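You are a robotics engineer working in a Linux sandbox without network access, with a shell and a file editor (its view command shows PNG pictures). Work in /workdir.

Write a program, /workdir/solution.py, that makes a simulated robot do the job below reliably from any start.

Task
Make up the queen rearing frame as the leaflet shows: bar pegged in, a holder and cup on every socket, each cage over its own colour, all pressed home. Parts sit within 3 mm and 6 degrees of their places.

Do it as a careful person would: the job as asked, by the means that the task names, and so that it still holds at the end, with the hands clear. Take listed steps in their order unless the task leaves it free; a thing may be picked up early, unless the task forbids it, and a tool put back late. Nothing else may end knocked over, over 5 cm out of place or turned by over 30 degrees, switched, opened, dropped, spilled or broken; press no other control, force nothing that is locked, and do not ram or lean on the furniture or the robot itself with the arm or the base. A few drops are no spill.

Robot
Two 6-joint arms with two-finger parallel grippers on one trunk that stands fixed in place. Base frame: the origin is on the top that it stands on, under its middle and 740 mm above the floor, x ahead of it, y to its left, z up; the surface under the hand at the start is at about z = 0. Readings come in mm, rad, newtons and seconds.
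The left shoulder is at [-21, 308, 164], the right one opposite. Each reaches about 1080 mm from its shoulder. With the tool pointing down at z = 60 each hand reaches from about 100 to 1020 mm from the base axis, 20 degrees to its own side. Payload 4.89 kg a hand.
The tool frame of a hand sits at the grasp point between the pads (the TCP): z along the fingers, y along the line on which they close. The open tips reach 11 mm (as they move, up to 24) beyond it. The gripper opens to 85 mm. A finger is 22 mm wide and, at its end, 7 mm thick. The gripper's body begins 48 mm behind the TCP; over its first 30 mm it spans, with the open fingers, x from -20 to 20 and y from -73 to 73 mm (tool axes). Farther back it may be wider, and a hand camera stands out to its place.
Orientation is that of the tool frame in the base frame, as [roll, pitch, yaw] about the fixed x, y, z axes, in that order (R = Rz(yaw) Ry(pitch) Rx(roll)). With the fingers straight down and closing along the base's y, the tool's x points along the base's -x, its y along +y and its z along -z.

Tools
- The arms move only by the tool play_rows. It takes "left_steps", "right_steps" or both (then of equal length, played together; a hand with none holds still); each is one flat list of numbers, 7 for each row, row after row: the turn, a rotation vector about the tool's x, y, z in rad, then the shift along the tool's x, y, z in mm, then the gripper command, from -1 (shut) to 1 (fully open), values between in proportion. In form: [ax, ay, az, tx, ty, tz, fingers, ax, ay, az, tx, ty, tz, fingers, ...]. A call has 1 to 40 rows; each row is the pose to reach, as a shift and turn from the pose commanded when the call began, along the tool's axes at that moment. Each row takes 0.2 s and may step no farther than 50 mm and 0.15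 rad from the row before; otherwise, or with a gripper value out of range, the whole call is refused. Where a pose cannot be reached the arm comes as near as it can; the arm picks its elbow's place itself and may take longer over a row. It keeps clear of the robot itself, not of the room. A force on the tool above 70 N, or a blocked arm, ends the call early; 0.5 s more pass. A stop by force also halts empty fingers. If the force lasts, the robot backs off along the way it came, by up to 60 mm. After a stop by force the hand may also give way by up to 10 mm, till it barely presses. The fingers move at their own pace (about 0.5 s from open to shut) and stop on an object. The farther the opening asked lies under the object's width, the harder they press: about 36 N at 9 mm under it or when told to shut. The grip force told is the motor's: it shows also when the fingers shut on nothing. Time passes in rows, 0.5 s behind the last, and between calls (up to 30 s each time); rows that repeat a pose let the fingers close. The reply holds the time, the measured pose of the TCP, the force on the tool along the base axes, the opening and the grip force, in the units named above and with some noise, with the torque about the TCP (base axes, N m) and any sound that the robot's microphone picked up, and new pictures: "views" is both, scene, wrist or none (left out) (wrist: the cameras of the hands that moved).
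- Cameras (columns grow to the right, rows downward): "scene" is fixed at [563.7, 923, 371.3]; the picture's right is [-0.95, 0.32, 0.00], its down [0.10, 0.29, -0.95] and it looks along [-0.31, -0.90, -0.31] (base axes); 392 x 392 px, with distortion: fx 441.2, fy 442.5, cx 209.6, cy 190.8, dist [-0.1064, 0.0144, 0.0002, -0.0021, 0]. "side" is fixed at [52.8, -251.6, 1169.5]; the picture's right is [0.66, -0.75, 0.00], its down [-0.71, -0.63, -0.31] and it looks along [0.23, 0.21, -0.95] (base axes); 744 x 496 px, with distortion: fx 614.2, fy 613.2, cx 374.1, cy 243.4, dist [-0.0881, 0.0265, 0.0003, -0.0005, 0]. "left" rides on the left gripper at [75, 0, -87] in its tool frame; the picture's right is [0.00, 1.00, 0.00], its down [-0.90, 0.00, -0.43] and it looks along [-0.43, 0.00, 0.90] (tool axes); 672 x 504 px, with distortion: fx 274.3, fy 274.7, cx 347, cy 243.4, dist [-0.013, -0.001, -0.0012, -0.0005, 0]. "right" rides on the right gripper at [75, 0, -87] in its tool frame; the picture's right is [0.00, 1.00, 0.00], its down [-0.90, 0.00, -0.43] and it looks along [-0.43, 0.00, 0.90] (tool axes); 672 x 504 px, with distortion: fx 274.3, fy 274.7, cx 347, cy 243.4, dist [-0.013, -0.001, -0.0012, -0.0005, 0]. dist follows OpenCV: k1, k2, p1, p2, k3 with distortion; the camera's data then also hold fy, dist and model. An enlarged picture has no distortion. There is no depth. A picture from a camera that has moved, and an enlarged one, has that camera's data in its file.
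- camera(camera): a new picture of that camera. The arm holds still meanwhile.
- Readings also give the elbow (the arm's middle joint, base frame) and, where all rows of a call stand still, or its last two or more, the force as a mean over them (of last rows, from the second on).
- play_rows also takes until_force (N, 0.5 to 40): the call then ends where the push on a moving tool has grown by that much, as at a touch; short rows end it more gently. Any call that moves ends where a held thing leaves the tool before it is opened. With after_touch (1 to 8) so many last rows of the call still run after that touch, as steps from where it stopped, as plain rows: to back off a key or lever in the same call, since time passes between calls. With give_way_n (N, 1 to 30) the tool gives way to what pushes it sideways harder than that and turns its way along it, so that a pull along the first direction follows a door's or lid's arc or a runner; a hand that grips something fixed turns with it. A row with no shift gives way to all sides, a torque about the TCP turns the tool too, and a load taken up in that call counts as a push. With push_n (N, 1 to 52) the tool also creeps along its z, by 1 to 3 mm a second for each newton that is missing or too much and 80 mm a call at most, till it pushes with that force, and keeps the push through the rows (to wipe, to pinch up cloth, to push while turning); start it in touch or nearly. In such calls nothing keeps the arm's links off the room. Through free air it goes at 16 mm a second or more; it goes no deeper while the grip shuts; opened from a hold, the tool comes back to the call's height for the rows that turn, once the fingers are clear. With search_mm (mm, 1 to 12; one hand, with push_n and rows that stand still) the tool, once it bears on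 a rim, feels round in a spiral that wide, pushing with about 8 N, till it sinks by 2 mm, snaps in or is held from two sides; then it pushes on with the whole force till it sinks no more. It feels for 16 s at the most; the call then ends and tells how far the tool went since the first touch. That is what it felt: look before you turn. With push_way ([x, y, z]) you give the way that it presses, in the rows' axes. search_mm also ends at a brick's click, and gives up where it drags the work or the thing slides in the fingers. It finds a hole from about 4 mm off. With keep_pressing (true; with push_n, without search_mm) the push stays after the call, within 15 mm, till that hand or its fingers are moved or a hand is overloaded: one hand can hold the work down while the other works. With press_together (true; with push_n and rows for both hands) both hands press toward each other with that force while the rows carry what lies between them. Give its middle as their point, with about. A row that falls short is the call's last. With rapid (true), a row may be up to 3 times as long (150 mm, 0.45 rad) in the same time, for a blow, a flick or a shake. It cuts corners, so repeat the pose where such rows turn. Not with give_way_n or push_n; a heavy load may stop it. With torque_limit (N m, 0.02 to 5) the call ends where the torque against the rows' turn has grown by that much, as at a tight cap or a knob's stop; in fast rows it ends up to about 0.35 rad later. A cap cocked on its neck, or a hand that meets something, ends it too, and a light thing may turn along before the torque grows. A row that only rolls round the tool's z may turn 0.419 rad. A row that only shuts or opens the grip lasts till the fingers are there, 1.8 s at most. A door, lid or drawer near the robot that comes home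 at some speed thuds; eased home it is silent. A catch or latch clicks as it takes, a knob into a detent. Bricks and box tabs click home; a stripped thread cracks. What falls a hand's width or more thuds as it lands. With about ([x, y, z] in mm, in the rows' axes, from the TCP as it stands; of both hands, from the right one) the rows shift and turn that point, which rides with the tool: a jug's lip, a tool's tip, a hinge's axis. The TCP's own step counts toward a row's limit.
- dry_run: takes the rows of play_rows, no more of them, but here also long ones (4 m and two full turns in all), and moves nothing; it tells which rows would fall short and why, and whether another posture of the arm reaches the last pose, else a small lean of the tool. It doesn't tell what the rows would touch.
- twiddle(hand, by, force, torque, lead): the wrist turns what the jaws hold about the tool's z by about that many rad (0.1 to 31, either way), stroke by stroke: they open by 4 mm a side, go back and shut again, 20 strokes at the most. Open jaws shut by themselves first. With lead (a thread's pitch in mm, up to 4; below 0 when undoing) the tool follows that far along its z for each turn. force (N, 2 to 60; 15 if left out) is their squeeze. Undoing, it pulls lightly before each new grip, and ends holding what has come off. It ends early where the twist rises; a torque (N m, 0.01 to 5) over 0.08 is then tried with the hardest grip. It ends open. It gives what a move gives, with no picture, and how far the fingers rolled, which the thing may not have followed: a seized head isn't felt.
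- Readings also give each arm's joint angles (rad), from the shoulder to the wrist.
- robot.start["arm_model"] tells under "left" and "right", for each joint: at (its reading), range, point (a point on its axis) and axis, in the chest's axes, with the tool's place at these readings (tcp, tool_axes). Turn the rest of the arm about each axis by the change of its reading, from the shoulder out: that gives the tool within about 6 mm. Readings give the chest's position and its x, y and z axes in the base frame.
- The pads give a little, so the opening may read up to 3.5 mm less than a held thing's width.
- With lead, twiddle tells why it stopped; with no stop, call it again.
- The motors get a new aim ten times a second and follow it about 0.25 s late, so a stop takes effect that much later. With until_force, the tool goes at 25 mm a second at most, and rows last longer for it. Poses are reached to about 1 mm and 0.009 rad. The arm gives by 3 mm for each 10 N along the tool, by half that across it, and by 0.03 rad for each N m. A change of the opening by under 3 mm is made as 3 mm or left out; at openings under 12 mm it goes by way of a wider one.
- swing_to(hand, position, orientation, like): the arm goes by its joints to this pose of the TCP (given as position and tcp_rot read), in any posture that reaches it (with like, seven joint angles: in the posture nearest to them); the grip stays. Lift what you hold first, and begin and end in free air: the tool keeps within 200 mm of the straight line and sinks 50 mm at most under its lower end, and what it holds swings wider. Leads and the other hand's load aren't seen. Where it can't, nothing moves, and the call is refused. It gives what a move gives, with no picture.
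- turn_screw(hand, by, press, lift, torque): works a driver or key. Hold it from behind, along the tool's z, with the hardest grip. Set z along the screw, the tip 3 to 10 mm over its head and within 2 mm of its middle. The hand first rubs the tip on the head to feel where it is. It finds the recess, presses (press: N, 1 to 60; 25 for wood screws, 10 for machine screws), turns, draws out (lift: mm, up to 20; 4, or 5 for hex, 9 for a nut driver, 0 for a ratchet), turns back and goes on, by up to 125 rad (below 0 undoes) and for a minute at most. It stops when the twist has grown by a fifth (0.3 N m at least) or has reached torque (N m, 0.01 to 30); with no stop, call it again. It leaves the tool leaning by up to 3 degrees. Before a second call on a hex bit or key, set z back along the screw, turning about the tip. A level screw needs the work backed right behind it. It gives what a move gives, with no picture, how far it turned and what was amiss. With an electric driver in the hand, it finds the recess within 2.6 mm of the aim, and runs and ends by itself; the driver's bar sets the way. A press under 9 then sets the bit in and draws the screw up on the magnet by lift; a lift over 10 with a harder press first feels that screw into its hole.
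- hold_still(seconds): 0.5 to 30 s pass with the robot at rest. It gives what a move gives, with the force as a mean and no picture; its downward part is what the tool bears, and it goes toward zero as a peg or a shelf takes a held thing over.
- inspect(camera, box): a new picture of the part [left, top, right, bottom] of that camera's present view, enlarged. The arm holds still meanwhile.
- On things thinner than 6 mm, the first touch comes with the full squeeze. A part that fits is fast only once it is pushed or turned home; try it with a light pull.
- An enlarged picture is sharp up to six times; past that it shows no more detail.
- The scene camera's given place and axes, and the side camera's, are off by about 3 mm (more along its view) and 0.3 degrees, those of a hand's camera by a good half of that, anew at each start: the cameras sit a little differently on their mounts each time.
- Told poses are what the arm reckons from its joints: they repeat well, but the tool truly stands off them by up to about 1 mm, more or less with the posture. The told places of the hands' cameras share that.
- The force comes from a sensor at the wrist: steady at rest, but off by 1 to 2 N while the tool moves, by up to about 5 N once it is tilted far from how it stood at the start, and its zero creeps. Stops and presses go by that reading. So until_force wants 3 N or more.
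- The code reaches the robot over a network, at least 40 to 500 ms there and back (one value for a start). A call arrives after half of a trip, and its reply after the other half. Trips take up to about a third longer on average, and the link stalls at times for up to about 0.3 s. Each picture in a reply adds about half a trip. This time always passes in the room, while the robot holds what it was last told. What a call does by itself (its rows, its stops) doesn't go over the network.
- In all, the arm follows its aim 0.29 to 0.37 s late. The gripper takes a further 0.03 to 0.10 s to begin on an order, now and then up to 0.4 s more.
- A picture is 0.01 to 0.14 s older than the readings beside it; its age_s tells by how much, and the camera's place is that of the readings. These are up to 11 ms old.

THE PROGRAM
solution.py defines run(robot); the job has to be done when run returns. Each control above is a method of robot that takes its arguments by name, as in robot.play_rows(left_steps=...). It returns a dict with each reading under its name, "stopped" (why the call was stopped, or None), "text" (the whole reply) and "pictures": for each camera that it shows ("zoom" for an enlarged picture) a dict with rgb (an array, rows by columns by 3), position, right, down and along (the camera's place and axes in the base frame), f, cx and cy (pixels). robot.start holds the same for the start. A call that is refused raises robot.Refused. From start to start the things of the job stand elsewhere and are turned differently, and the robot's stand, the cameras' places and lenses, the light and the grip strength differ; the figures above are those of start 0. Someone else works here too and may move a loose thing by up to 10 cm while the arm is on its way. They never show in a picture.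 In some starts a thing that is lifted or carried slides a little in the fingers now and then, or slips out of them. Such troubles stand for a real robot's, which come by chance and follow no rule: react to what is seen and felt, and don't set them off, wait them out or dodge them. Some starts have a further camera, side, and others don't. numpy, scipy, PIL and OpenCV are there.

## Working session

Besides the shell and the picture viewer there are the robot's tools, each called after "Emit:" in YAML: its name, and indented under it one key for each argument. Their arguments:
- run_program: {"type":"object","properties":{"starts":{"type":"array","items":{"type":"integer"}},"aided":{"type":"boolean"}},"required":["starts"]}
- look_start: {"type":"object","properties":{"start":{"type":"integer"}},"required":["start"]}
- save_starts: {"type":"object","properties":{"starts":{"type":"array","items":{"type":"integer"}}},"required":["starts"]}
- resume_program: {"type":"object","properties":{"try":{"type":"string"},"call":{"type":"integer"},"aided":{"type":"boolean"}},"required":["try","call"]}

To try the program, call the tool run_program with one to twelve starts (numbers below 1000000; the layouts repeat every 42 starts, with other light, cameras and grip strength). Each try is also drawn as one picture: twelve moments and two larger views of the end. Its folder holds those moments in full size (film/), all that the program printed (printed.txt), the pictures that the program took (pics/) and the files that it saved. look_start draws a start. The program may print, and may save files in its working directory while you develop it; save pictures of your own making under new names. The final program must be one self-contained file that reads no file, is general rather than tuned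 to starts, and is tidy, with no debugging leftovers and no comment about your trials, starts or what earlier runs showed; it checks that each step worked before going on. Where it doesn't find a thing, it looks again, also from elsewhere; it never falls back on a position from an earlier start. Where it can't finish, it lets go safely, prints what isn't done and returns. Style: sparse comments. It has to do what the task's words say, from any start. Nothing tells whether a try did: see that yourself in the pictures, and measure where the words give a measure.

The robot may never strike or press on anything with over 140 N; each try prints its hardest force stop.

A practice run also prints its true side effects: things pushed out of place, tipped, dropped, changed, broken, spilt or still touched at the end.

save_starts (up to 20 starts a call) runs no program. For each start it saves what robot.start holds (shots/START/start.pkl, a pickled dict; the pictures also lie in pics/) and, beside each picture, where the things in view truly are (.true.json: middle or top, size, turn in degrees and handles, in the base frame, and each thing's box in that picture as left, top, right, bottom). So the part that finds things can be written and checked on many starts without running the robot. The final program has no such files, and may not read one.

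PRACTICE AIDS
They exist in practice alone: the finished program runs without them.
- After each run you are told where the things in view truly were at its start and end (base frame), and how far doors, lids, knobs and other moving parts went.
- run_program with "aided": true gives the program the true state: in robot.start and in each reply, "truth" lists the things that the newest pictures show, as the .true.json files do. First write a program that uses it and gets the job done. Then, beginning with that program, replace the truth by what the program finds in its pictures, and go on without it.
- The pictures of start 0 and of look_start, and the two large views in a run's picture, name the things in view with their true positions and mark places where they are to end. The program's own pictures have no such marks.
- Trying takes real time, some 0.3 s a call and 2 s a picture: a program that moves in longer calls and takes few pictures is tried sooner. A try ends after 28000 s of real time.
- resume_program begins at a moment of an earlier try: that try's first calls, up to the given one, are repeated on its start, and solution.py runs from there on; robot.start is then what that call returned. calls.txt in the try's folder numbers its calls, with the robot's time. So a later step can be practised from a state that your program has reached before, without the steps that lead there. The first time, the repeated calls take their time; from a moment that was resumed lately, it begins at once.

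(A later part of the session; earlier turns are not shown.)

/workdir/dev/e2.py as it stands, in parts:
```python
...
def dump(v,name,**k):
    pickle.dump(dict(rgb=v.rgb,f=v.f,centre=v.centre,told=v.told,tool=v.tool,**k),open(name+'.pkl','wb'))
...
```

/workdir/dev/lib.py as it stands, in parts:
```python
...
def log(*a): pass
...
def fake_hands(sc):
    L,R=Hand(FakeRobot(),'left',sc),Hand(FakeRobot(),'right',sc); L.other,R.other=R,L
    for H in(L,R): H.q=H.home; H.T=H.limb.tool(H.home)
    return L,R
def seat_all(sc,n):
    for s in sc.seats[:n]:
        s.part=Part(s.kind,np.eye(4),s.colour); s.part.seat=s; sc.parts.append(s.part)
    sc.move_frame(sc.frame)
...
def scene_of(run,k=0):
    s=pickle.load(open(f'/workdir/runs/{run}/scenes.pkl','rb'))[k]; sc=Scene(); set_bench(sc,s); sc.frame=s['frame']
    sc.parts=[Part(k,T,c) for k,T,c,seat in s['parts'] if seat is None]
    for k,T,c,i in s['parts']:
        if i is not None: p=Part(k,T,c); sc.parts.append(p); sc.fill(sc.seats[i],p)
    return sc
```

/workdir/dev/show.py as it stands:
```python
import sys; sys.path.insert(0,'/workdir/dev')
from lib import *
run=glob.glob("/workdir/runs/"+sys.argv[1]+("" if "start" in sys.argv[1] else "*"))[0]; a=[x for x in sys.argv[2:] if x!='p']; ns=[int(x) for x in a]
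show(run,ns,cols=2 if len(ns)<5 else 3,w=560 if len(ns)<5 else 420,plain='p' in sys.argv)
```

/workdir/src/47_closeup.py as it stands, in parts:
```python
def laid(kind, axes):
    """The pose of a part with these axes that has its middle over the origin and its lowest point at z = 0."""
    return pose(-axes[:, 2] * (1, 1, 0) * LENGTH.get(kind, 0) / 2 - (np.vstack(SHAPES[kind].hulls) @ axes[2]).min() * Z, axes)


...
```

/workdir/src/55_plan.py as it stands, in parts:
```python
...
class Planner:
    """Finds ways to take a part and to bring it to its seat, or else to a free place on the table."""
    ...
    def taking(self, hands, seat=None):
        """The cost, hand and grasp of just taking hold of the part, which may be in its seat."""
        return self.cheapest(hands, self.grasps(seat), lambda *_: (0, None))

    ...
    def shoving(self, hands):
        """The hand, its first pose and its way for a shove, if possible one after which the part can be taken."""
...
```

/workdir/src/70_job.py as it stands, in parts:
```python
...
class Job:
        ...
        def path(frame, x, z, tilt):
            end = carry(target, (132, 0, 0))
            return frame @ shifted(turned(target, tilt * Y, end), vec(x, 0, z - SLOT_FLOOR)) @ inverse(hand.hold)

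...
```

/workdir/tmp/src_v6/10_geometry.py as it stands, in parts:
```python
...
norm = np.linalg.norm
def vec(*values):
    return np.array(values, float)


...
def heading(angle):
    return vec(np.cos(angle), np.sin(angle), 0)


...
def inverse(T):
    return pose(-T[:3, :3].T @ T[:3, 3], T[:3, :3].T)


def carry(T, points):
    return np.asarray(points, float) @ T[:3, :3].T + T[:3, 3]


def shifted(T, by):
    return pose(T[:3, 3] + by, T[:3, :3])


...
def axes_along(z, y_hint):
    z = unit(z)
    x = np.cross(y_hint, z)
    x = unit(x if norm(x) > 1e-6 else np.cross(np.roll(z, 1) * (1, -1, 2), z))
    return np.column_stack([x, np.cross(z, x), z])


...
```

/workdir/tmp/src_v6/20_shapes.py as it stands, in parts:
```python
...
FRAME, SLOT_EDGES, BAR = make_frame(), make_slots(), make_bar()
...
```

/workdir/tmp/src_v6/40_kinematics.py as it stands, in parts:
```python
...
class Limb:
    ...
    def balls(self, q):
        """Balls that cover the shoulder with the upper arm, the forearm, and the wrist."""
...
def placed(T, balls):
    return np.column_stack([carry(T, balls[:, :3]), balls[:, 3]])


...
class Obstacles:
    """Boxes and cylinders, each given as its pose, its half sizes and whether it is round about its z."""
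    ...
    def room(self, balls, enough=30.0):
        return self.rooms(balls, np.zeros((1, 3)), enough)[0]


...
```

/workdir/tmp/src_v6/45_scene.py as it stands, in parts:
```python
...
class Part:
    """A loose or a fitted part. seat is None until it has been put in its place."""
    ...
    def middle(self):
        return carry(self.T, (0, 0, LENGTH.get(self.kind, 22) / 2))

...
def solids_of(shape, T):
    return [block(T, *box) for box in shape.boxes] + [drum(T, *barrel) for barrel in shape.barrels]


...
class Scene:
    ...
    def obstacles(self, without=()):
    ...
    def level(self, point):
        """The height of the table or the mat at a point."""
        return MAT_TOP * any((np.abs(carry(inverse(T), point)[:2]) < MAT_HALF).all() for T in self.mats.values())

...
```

```bash
cd /workdir && grep -B3 "^1402   patch\|^1811   patch" runs/049_start89/log.txt | grep view; python3 dev/show.py 049_start89 $(grep -B2 "^1402   patch\|^1811   patch" runs/049_start89/log.txt | grep view | awk '{print $3}'); sed -n 1,115p src/40_kinematics.py
```

```text
1393         view 161 rescan call 684
1399         view 162 look call 686
1402         view 163 look call 688
1807         view 192 look call 894
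1811         view 193 look call 896
DOWN = np.diag([-1.0, 1.0, -1.0])
MIRROR = np.diag([1.0, -1.0, 1.0, 1.0])
UPPER_ARM, FOREARM, WRIST_ASIDE, WRIST_AHEAD, WRIST_TO_TCP = 425.0, 392.2, 134.0, 100.0, 242.0
JOINTS = [0, 1, 3, 4, 5, 6]


def tip_reach(width):
    return 24.0 - 57.15 + np.sqrt(57.15 ** 2 - (width / 2 - 5.3) ** 2)


def grid(xs, ys, zs, radius):
    return np.array([(*p, radius) for p in itertools.product(xs, ys, zs)], float)


def rod(a, b, radius, pitch=25.0):
    n = int(norm(np.subtract(b, a)) / pitch) + 2
    return np.column_stack([np.linspace(a, b, n), np.full(n, radius)])


@functools.lru_cache(200)
def finger_balls(width):
    """Points on both fingers in the tool frame, each with the room that it needs."""
    y, tip = width / 2, tip_reach(width)
    across = np.linspace(-11, 11, 7)
    finger = np.vstack([
        grid(across, (y, y + 3.5, y + 7), (tip,), 0),
        grid(across[::2], (y, y + 7), tip - vec(3.5, 7, 11, 15, 20, 26, 32, 38), 0),
        grid((-7.5, 0, 7.5), (y + 13,), tip - vec(7, 13, 20, 28, 36), 0.5),
        grid((-9, 9), (y + 8, y + 17, y + 26), (tip - 48,), 9),
        *[rod((x, y + 26, tip - 50), (x, 57 + y / 7, -74 - y / 4), 10, 12) for x in (-8, 8)]])
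    return np.vstack([finger, finger * (1, -1, 1, 1)])


BODY_BALLS = np.vstack([
    grid((0,), (-24, 0, 24), (-66, -86), 25),
    grid((-24, 24), (-14, 14), (-108,), 18), grid((0,), (-24, 24), (-108,), 22),
    rod((0, 0, -130), (0, 0, -255), 46),
    grid((-47,), (-8, 8), (-91, -104, -118), 16),
    grid((80,), (-5, 5), (-103,), 26), rod((45, 0, -120), (65, 0, -110), 14, 10)])
FINGER_ZONE = np.vstack([grid((0,), (-35, 35), (-45,), 30), grid((0,), (-15, 15), (0,), 25)])


def hand_shape(width):
    """What of a hand can hide things from its own camera."""
    s, y, tip = Shape(1.0), width / 2, tip_reach(width)
    s.box((-19, -44, -100), (19, 44, -54))
    for side in (1, -1):
        s.box((-11.5, side * (y - 0.2), tip - 39), (11.5, side * (y + 8), tip + 0.5))
        s.box((-9, side * y, tip - 39), (9, side * (y + 14), tip - 6))
        s.box((-17, side * (y + 1), tip - 56), (17, side * (y + 34), tip - 38))
        s.box((-20.5, side * min(y + 1.3, 15), -95), (20.5, side * 76, tip - 52))
    return s


class Limb:
    """An arm's geometry. The right arm is worked out as the left one's mirror image."""

    def __init__(self, model, chest):
        foot = vec(*model["point"][0]) + chest
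        self.mirror = np.eye(4) if foot[1] > 0 else MIRROR
        self.shoulder = carry(self.mirror, foot)
        self.low, self.high = np.array(model["range"])[JOINTS].T

    def within_limits(self, q, margin=0.06):
        return bool((q > self.low + margin).all() and (q < self.high - margin).all())

    def _chain(self, q):
        ahead = heading(-q[0])
        side, pitch = vec(-ahead[1], ahead[0], 0), q[1] + q[2] - q[3]
        elbow = self.shoulder + UPPER_ARM * (np.sin(q[1]) * ahead + np.cos(q[1]) * Z)
        wrist = elbow + FOREARM * (np.sin(q[1] + q[2]) * ahead + np.cos(q[1] + q[2]) * Z)
        return side, elbow, wrist, np.cos(pitch) * ahead - np.sin(pitch) * Z, pitch

    def tool(self, q):
        side, _, wrist, link, pitch = self._chain(q)
        R = turn(-q[0] * Z) @ turn(pitch * Y) @ turn((q[4] - np.pi / 2) * X) @ turn(q[5] * Z) @ DOWN
        return self.mirror @ pose(wrist - WRIST_ASIDE * side + WRIST_AHEAD * link + WRIST_TO_TCP * R[:, 2], R) @ self.mirror

    def joints(self, T):
        """The elbow-up posture for a tool pose, or None."""
        T = self.mirror @ T @ self.mirror
        d = T[:3, 3] - WRIST_TO_TCP * T[:3, 2] - self.shoulder
        out = np.hypot(d[0], d[1])
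        if out < WRIST_ASIDE + 30:
            return None
        azimuth = bearing(d) + np.arcsin(WRIST_ASIDE / out)
        M = turn(-azimuth * Z) @ T[:3, :3] @ DOWN
        lean, pitch = np.arcsin(np.clip(-M[1, 2], -1, 1)), np.arctan2(M[0, 2], M[2, 2])
        r, z = np.sqrt(out ** 2 - WRIST_ASIDE ** 2) - WRIST_AHEAD * np.cos(pitch), d[2] + WRIST_AHEAD * np.sin(pitch)
        bend = (r * r + z * z - UPPER_ARM ** 2 - FOREARM ** 2) / (2 * UPPER_ARM * FOREARM)
        if not -1 < bend < 0.96 or abs(lean) > 1.2 or r < 20:
            return None
        elbow = np.arccos(bend)
        lift = np.arctan2(r, z) - np.arctan2(FOREARM * np.sin(elbow), UPPER_ARM + FOREARM * np.cos(elbow))
        q = vec(-azimuth, lift, elbow, lift + elbow - pitch, lean + np.pi / 2, np.arctan2(M[1, 0], M[1, 1]))
        return q if self.within_limits(q) else None

    def balls(self, q):
        """Balls that cover the shoulder with the upper arm, the forearm, and the wrist."""
        side, elbow, wrist, link, _ = self._chain(q)
        hub, cross = self.shoulder, wrist - WRIST_ASIDE * side
        parts = ([rod(hub, hub - 155 * side, 64), rod(hub - 138 * side, elbow - 138 * side, 52, 35), rod(elbow - 155 * side, elbow, 64)],
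                 [rod(elbow - 7 * side, wrist - 7 * side + 30 * unit(wrist - elbow), 44, 35)],
                 [rod(wrist + 12 * side, cross, 46), rod(cross - 20 * link, cross + WRIST_AHEAD * link, 46)])
        return [np.vstack(p) @ self.mirror for p in parts]


def placed(T, balls):
    return np.column_stack([carry(T, balls[:, :3]), balls[:, 3]])


def gap(a, b):
    return (norm(a[:, None, :3] - b[:, :3], axis=2) - a[:, 3:] - b[:, 3]).min()
```

View /workdir/tmp/a.png

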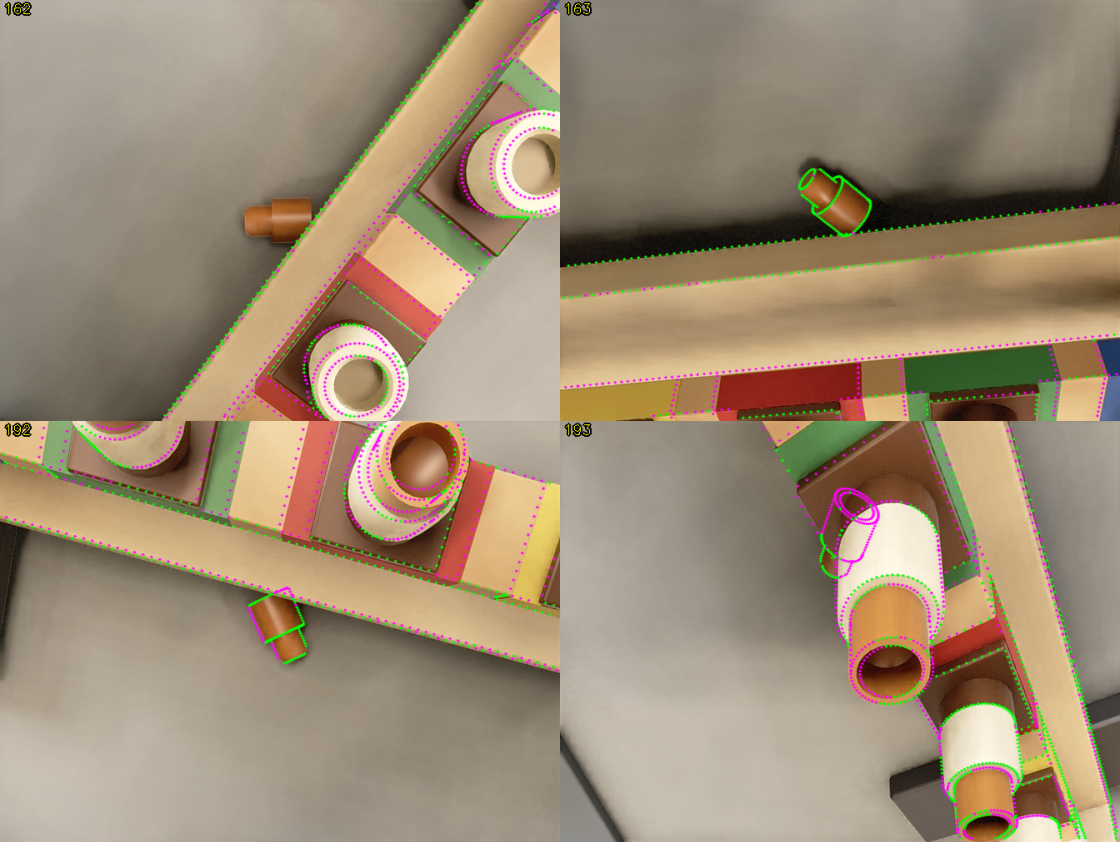

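```bash
cd /workdir && cat > tmp/t65.py <<'E'
import sys,re; sys.path.insert(0,'/workdir/dev')
from lib import *
num=lambda s:vec(*map(float,re.search(r'\[([^\]]*)\]',s).group(1).split()))
n=0
for f in sorted(glob.glob('runs/0[34]*/log.txt')):
    L=[l for l in open(f) if 'view' not in l]; n+=any('cage on white' in l for l in L)
    for i,l in enumerate(L):
        if 'SETBACK' in l and 'not in the fingers' in l:
            j=max(k for k in range(i) if ' pick ' in L[k]); kind=l.split()[-6]; p=num(L[j])
            g=[k for k in range(j,i) if ' grip ' in L[k]]
            after=[x for x in L[i:i+16] if '->' in x and kind in x or kind=='bar' and ' bar [' in x]
            try: F=pickle.load(open(f[:-7]+'scenes.pkl','rb'))[-1]['frame']
            except: continue
            q=num(after[0]) if after else None
            print(f.split('/')[1],kind,'dt',int(l[:4])-int(L[g[-1]][:4]) if g else None,'moved',None if q is None else round(norm(q-p)),None if q is None else carry(inverse(F),q).round())
print(n)
E
python3 tmp/t65.py
```

```text
030_start12 cup dt 6 moved 147 [-80. 171.  17.]
030_start3 cage dt 4 moved 171 [-56. 160.  19.]
030_start33 cup dt 5 moved 149 [147.  73.   6.]
030_start40 holder dt 6 moved 241 [116. 474.  16.]
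030_start40 cage dt 4 moved 36 [ 140. -326.   20.]
031_start10 cup dt 10 moved 45 [ 41. 127.   8.]
031_start18 holder dt 2 moved 3 [-241.  112.   17.]
031_start18 holder dt 7 moved 181 [-61. 121.  11.]
031_start18 holder dt 5 moved 339 [-331.  120.   16.]
031_start24 holder dt 5 moved 406 [-382.  249.    8.]
032_start11 holder dt 7 moved 189 [-316.   -8.   16.]
032_start13 cage dt 4 moved 158 [180. -54.  20.]
032_start17 bar dt 3 moved 13 [ 80. 241.   8.]
032_start17 bar dt 2 moved 14 [ 89. 241.   8.]
032_start23 holder dt 5 moved 264 [ -82. -442.   16.]
032_start4 peg dt 6 moved 323 [  -2. -180.    7.]
041_start29 bar dt 2 moved 13 [-411.  120.    6.]
041_start29 cage dt 4 moved 50 [-21.  97.  12.]
041_start30 cage dt 4 moved 41 [-199.  178.   19.]
041_start39 cage dt 1 moved 118 [-262.  632.   11.]
048_start45 peg dt 4 moved 48 [  94. -259.   15.]
048_start74 cup dt 4 moved None None
048_start74 cage dt 2 moved 21 [-138.  216.   20.]
049_start104 peg dt 21 moved 547 [  91. -134.    7.]
049_start124 bar dt 2 moved 12 [ 93. 379.   7.]
049_start124 cup dt 4 moved 75 [  30. -111.    4.]
049_start88 cage dt 8 moved 250 [-107.  102.   20.]
049_start89 cup dt 5 moved 176 [12. 26.  6.]
049_start91 holder dt 9 moved 183 [-259.   32.   16.]
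60
```

```bash
cd /workdir && cat > tmp/t66.py <<'E'
import sys,re,time; sys.path.insert(0,'/workdir/dev')
from lib import *
rng=np.random.default_rng(int(sys.argv[1])); t0=time.time(); cases=[]
runs=[r.split('/')[-1] for r in sorted(glob.glob('/workdir/runs/04[89]_*'))]
while time.time()-t0<float(sys.argv[2]):
    run=rng.choice(runs); kind=rng.choice(['peg','holder','holder','cup','cup','cage','cage']); sc=scene_of(run); H=fake_hands(sc)
    n={'peg':2,'holder':7,'cup':12,'cage':17}[kind]; order=['bar','peg','holder','cup','cage']
    src=rng.choice([p for p in sc.parts if p.kind==kind]).middle
    sc.parts=[p for p in sc.parts if order.index(p.kind)>order.index(kind)]; seat_all(sc,n)
    ob=sc.obstacles(); p=src+(sc.frame[:3,3]-src)*rng.uniform(0,1.1)+rng.normal(0,25,3); a=rng.uniform(0,6.28); way=heading(a+np.pi/2+rng.normal(0,0.4))
    part=Part(kind,np.eye(4)); R=axes_along(heading(a),heading(a+np.pi/2)); rest=laid(kind,R); B=part.balls()-(0,0,0,0.3); last=None; lev=sc.level(p)
    for d in np.arange(0,150,1.0):
        q=(p+d*way)*(1,1,0); lev=min(lev,sc.level(q)); T=shifted(rest,q+lev*Z)
        if ob.room(placed(T,B))<0: break
        last=T
    else: continue
    if last is None: continue
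    part.T=last; sc.parts.append(part); loc=carry(inverse(sc.frame),part.middle)
    near='frame' if Obstacles(solids_of(FRAME,sc.frame)).room(placed(last,B))<3 else 'other'
    P=Planner(sc,part); c=P.taking(H)[0]; s=None
    if c==np.inf: s=P.shoving(H)[0] is not None
    cases.append((run,kind,n,last,near,c,s))
    if c==np.inf: print(run,kind,near,part.middle.round(),loc.round(),(sc.frame[:3,:3].T@last[:3,2]).round(1),'shove',s,flush=True)
pickle.dump(cases,open(f'/workdir/tmp/cases{sys.argv[1]}.pkl','wb'))
print(collections.Counter((str(k),near,'ok' if c<np.inf else s) for _,k,_,_,near,c,s in cases))
E
(python3 tmp/t66.py 1 400 > tmp/o1.txt 2>&1 & python3 tmp/t66.py 2 400 > tmp/o2.txt 2>&1; wait); cat tmp/o1.txt tmp/o2.txt | sort -k2,3 | cut -c1-600
```

```text
Counter({('cup', 'other', 'ok'): 41, ('holder', 'other', 'ok'): 37, ('cage', 'other', 'ok'): 36, ('peg', 'other', 'ok'): 19, ('cup', 'frame', False): 18, ('holder', 'frame', 'ok'): 16, ('cage', 'frame', 'ok'): 12, ('holder', 'frame', False): 6, ('cup', 'other', True): 4, ('cup', 'other', False): 4, ('peg', 'frame', 'ok'): 4, ('cup', 'frame', 'ok'): 2, ('holder', 'other', False): 1, ('holder', 'frame', True): 1})
Counter({('cup', 'other', 'ok'): 42, ('holder', 'other', 'ok'): 35, ('cage', 'other', 'ok'): 30, ('peg', 'other', 'ok'): 23, ('cup', 'frame', False): 19, ('holder', 'frame', 'ok'): 18, ('cage', 'frame', 'ok'): 12, ('cup', 'other', False): 11, ('peg', 'frame', 'ok'): 5, ('holder', 'frame', False): 4, ('cup', 'frame', 'ok'): 4, ('holder', 'frame', True): 2, ('peg', 'frame', True): 2, ('holder', 'other', False): 1, ('cup', 'frame', True): 1, ('peg', 'frame', False): 1, ('cup', 'other', True): 1})
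048_start42 cup frame [429. -52.   6.] [78.  6.  6.] [ 0.2 -1.   0. ] shove False
048_start42 cup frame [435. 102.   6.] [-77.   6.   6.] [0.4 0.9 0. ] shove False
048_start42 cup frame [439. 101.   6.] [-76.   9.   6.] [0.5 0.9 0. ] shove False
048_start42 cup frame [484.  98.   6.] [-75.  54.   6.] [-0.7  0.8  0. ] shove True
048_start44 cup frame [277.  46.   6.] [-75. -38.   6.] [0.7 0.7 0. ] shove False
048_start44 cup frame [289.  31.   6.] [-77. -57.   6.] [-0.3  1.   0. ] shove False
048_start48 cup frame [383.  49.   6.] [76.  9.  6.] [ 0.5 -0.9  0. ] shove False
048_start48 cup frame [403.  48.   6.] [78. 29.  6.] [ 0.1 -1.   0. ] shove False
048_start48 cup frame [409.  52.   6.] [75. 35.  6.] [ 0.8 -0.6  0. ] shove False
048_start50 cup frame [331.  -6.   6.] [78. -6.  6.] [-0.2 -1.   0. ] shove False
048_start71 cup frame [ 254. -250.    6.] [129. -65.   6.] [1.  0.2 0. ] shove False
048_start74 cup frame [441. 188.   6.] [-78. -61.   6.] [-0.2  1.   0. ] shove False
048_start77 cup frame [235. 167.   6.] [76.  0.  6.] [-0.4 -0.9  0. ] shove False
048_start79 cup frame [383.  63.   6.] [ 75. -28.   6.] [ 0.8 -0.6  0. ] shove False
048_start79 cup frame [421.  59.   6.] [78.  9.  6.] [ 0.1 -1.   0. ] shove False
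049_start104 cup frame [388.  -1.   6.] [135.  29.   6.] [-0.6  0.8  0. ] shove False
049_start104 cup frame [405.  60.   6.] [73. 47.  6.] [1.  0.1 0. ] shove False
049_start124 cup frame [219.  62.   6.] [-76. -32.   6.] [-0.5  0.9  0. ] shove False
049_start124 cup frame [368.  19.   6.] [ 78. -47.   6.] [-0.2 -1.   0. ] shove False
049_start124 cup frame [373.  43.   6.] [ 78. -23.   6.] [-0.1 -1.   0. ] shove False
049_start85 cup frame [380. 139.   6.] [-76. -43.   6.] [-0.6  0.8  0. ] shove False
049_start88 cup frame [420.  24.   6.] [-78.  37.   6.] [0.1 1.  0. ] shove False
049_start91 cup frame [435. -97.   6.] [127.  66.   6.] [-1.  0.  0.] shove False
049_start93 cup frame [253.   4.   6.] [-78. -30.   6.] [0.1 1.  0. ] shove False
049_start93 cup frame [260.  26.   6.] [-78.  -7.   6.] [0.2 1.  0. ] shove False
049_start93 cup frame [411.   2.   6.] [73. 15.  6.] [-1.  -0.1  0. ] shove False
049_start94 cup frame [406. 150.   6.] [-78.   5.   6.] [-0.1  1.   0. ] shove False
049_start95 cup frame [341. -54.   6.] [ 75. -29.   6.] [-0.8 -0.6  0. ] shove False
049_start95 cup frame [404.  95.   6.] [-74.  37.   6.] [ 0.9 -0.4  0. ] shove False
049_start95 cup frame [407.  95.   6.] [-74.  39.   6.] [-0.8  0.5  0. ] shove False
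049_start97 cup frame [ 352. -157.    6.] [ 79. -26.   6.] [-0. -1.  0.] shove False
049_start97 cup frame [ 401. -157.    6.] [78. 23.  6.] [ 0.2 -1.   0. ] shove False
049_start97 cup frame [331.  -1.   6.] [-76. -49.   6.] [-0.4  0.9  0. ] shove False
049_start97 cup frame [336.  -2.   6.] [-76. -43.   6.] [-0.5  0.8  0. ] shove False
049_start98 cup frame [388. 213.   6.] [ 78. -39.   6.] [-0.2 -1.   0. ] shove False
049_start99 cup frame [ 357. -122.    6.] [78. -6.  6.] [-0.2 -1.   0. ] shove False
049_start99 cup frame [229. -36.   6.] [-75. -21.   6.] [-0.7  0.7  0. ] shove False
049_start99 cup frame [390. -78.   6.] [76. 49.  6.] [ 0.6 -0.8  0. ] shove False
048_start42 cup other [ 390. -129.    6.] [156. -29.   6.] [-0.3 -1.   0. ] shove False
048_start42 cup other [ 460. -157.   14.] [181.  42.  14.] [1.  0.2 0. ] shove False
048_start44 cup other [417. -25.   6.] [ -17. -184.    6.] [-1.  -0.2  0. ] shove True
048_start45 cup other [ 375. -321.   14.] [-106.  233.   14.] [ 0.8 -0.6  0. ] shove False
048_start45 cup other [ 432. -305.   14.] [-152.  197.   14.] [-1.  -0.2  0. ] shove False
048_start50 cup other [ 368. -127.    6.] [  91. -132.    6.] [-1.  -0.3  0. ] shove True
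048_start54 cup other [ 413. -170.   14.] [-62. 288.  14.] [-0.6  0.8  0. ] shove False
048_start75 cup other [ 332. -355.   14.] [274.  50.  14.] [ 0.8 -0.6  0. ] shove False
048_start75 cup other [ 354. -334.   14.] [252.  73.  14.] [-0.2 -1.   0. ] shove False
048_start75 cup other [ 386. -268.   14.] [186. 103.  14.] [-0.6  0.8  0. ] shove False
048_start77 cup other [390. -25.   6.] [-132.  132.    6.] [0.4 0.9 0. ] shove True
048_start77 cup other [405.  13.   6.] [-135.   91.    6.] [-0.8 -0.6  0. ] shove False
049_start104 cup other [ 376. -126.   14.] [260.  15.  14.] [-0.5 -0.9  0. ] shove False
049_start104 cup other [358. -87.  14.] [221.  -3.  14.] [-0.2 -1.   0. ] shove False
049_start85 cup other [463. -52.   6.] [-167.  144.    6.] [-0.3  0.9  0. ] shove False
049_start88 cup other [345. -68.  14.] [-12. 136.  14.] [0.7 0.7 0. ] shove False
049_start91 cup other [ 421. -154.   14.] [183.  52.  14.] [ 0.8 -0.5  0. ] shove False
049_start94 cup other [346. -25.   6.] [-25. 181.   6.] [0.7 0.7 0. ] shove True
049_start95 cup other [ 343. -129.    6.] [149. -27.   6.] [-0.2 -1.   0. ] shove False
049_start98 cup other [338. -79.  14.] [-217.   -7.   14.] [1.  0.3 0. ] shove True
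048_start48 holder frame [292. 236.   8.] [-115.  -72.    8.] [0.7 0.7 0. ] shove True
048_start48 holder frame [326. 256.   8.] [-133.  -38.    8.] [ 0.1 -1.   0. ] shove False
048_start50 holder frame [127.  33.   8.] [-115.   71.    8.] [-0.9  0.5  0. ] shove True
048_start74 holder frame [366. 181.   8.] [ -9. -30.   8.] [0.7 0.7 0. ] shove False
048_start75 holder frame [256.  -8.   8.] [-72. -32.   8.] [0.7 0.7 0. ] shove False
048_start79 holder frame [385. 204.   8.] [-66. -28.   8.] [1.  0.3 0. ] shove False
049_start104 holder frame [327. 181.   8.] [-48. -29.   8.] [ 0.9 -0.5  0. ] shove False
049_start104 holder frame [328. 139.   8.] [ -6. -29.   8.] [0.9 0.5 0. ] shove False
049_start85 holder frame [228. 154.   8.] [ 76. -52.   8.] [-0. -1.  0.] shove True
049_start85 holder frame [314. 127.   8.] [-10. -29.   8.] [ 0.8 -0.6  0. ] shove False
049_start95 holder frame [338.  82.   8.] [-62. -29.   8.] [0.8 0.6 0. ] shove False
049_start98 holder frame [371.  82.   8.] [-54. -30.   8.] [ 0.8 -0.6  0. ] shove False
049_start99 holder frame [310. -36.   8.] [-13.  30.   8.] [-0.7 -0.7  0. ] shove False
048_start50 holder other [122. 359.   8.] [-57. 392.   8.] [0.7 0.7 0. ] shove False
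049_start88 holder other [138. 456.   8.] [ 243. -366.    8.] [ 0.5 -0.8  0. ] shove False
048_start45 peg frame [348. -23.   7.] [ 31. -33.   7.] [0.9 0.4 0. ] shove True
049_start85 peg frame [347. 133.   7.] [-43. -36.   7.] [0.9 0.5 0. ] shove True
049_start88 peg frame [343.  96.   7.] [  5. -27.   7.] [ 1.  -0.2  0. ] shove False
```

```bash
cd /workdir && cat src/10_geometry.py dev/ed.py dev/restore.py; ls dev
```

```text
"""Makes up the queen rearing frame: bar, pegs, holders, cups and cages, in the leaflet's order.

Lengths are in mm and angles in rad. A pose is a 4 x 4 matrix in the base frame.
"""
import collections
import copy
import functools
import heapq
import itertools

import cv2
import numpy as np
from scipy import ndimage, optimize
from scipy.spatial.transform import Rotation

X, Y, Z = np.eye(3)
norm = np.linalg.norm


def vec(*values):
    return np.array(values, float)


def unit(v):
    return v / max(norm(v), 1e-12)


def heading(angle):
    return vec(np.cos(angle), np.sin(angle), 0)


def bearing(v):
    return np.arctan2(v[1], v[0])


def wrap(angle):
    return (angle + np.pi) % (2 * np.pi) - np.pi


def between(a, b):
    return np.arccos(np.clip(unit(a) @ unit(b), -1, 1))


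def turn(rotvec):
    return cv2.Rodrigues(np.asarray(rotvec, float))[0]


def rotvec(matrix):
    return Rotation.from_matrix(matrix[:3, :3]).as_rotvec()


def pose(place=(0, 0, 0), axes=np.eye(3)):
    T = np.eye(4)
    T[:3, :3], T[:3, 3] = axes, place
    return T


def inverse(T):
    return pose(-T[:3, :3].T @ T[:3, 3], T[:3, :3].T)


def carry(T, points):
    return np.asarray(points, float) @ T[:3, :3].T + T[:3, 3]


def shifted(T, by):
    return pose(T[:3, 3] + by, T[:3, :3])


def turned(T, by, about):
    R = turn(by)
    return pose(about + R @ (T[:3, 3] - about), R @ T[:3, :3])


def axes_along(z, y_hint):
    z = unit(z)
    x = np.cross(y_hint, z)
    x = unit(x if norm(x) > 1e-6 else np.cross(np.roll(z, 1) * (1, -1, 2), z))
    return np.column_stack([x, np.cross(z, x), z])


def swing(a, b):
    """The least turn that takes direction a to direction b."""
    return unit(np.cross(a, b)) * between(a, b)


def blend(A, B, share):
    step = rotvec(B[:3, :3] @ A[:3, :3].T)
    return pose(A[:3, 3] + share * (B[:3, 3] - A[:3, 3]), turn(step * share) @ A[:3, :3])


def apart(A, B):
    return norm(A[:3, 3] - B[:3, 3]), norm(rotvec(A[:3, :3].T @ B[:3, :3]))


def sub(f,a,b,n=1):
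    s=open('/workdir/src/'+f).read(); assert s.count(a)>=1,(f,a); assert n==0 or s.count(a)==n,(f,a,s.count(a)); open('/workdir/src/'+f,'w').write(s.replace(a,b))
def fn(f,name,new,indent='    '):
    """replace def `name` (up to the next def/class at the same or lower indent)"""
    import re
    s=open('/workdir/src/'+f).read(); m=list(re.finditer(r'^%sdef %s\('%(indent,name),s,re.M)); assert len(m)==1,(f,name,len(m)); i=m[0].start()
    e=re.search(r'\n\n+(?=%s(def |@)|\S)'%indent,s[i:]); j=i+e.start()+1 if e else len(s)
    open('/workdir/src/'+f,'w').write(s[:i]+new.strip('\n')+'\n'+s[j:] if new.strip() else s[:i]+s[j:].lstrip('\n'))
def restore(robot,run,clock=None):
    clock=clock or robot.start['clock']
    job=Job(robot); sc=job.scene; run='/workdir/runs/'+run
    S=pickle.load(open(run+'/scenes.pkl','rb')); V=[m for m in pickle.load(open(run+'/views.pkl','rb')) if m['clock']<=clock+1]
    s=([k for k in S if k['clock']<=clock+4] or S[:1])[-1]
    sc.bench,sc.easel,sc.mats,sc.frame=s['bench'],s['easel'],dict(zip(MATS,s['mats'])),V[-1]['frame']
    for h in job.hands: h.mount=[m for m in V if m['hand']==h.name][-1]['mount']
    for i in V[-1]['seated']: p=Part(sc.seats[i].kind,np.eye(4),sc.seats[i].colour); sc.parts.append(p); sc.fill(sc.seats[i],p)
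    job.stock=[Part(k,T,c) for k,T,c,seat in s['parts'] if seat is None]
    job.sight.surveys=1
    return job
base0.py
e1.py
e10.py
e11.py
e12.py
e2.py
e3.py
e4.py
e40.py
e41.py
e42.py
e43.py
e44.py
e45.py
e5.py
e6.py
e7.py
e8.py
e9.py
ecommon.py
ed.py
l.sh
lib.py
log.py
mont.py
rec.py
rect.py
restore.py
resume.py
show.py
spy.py
sum.py
```

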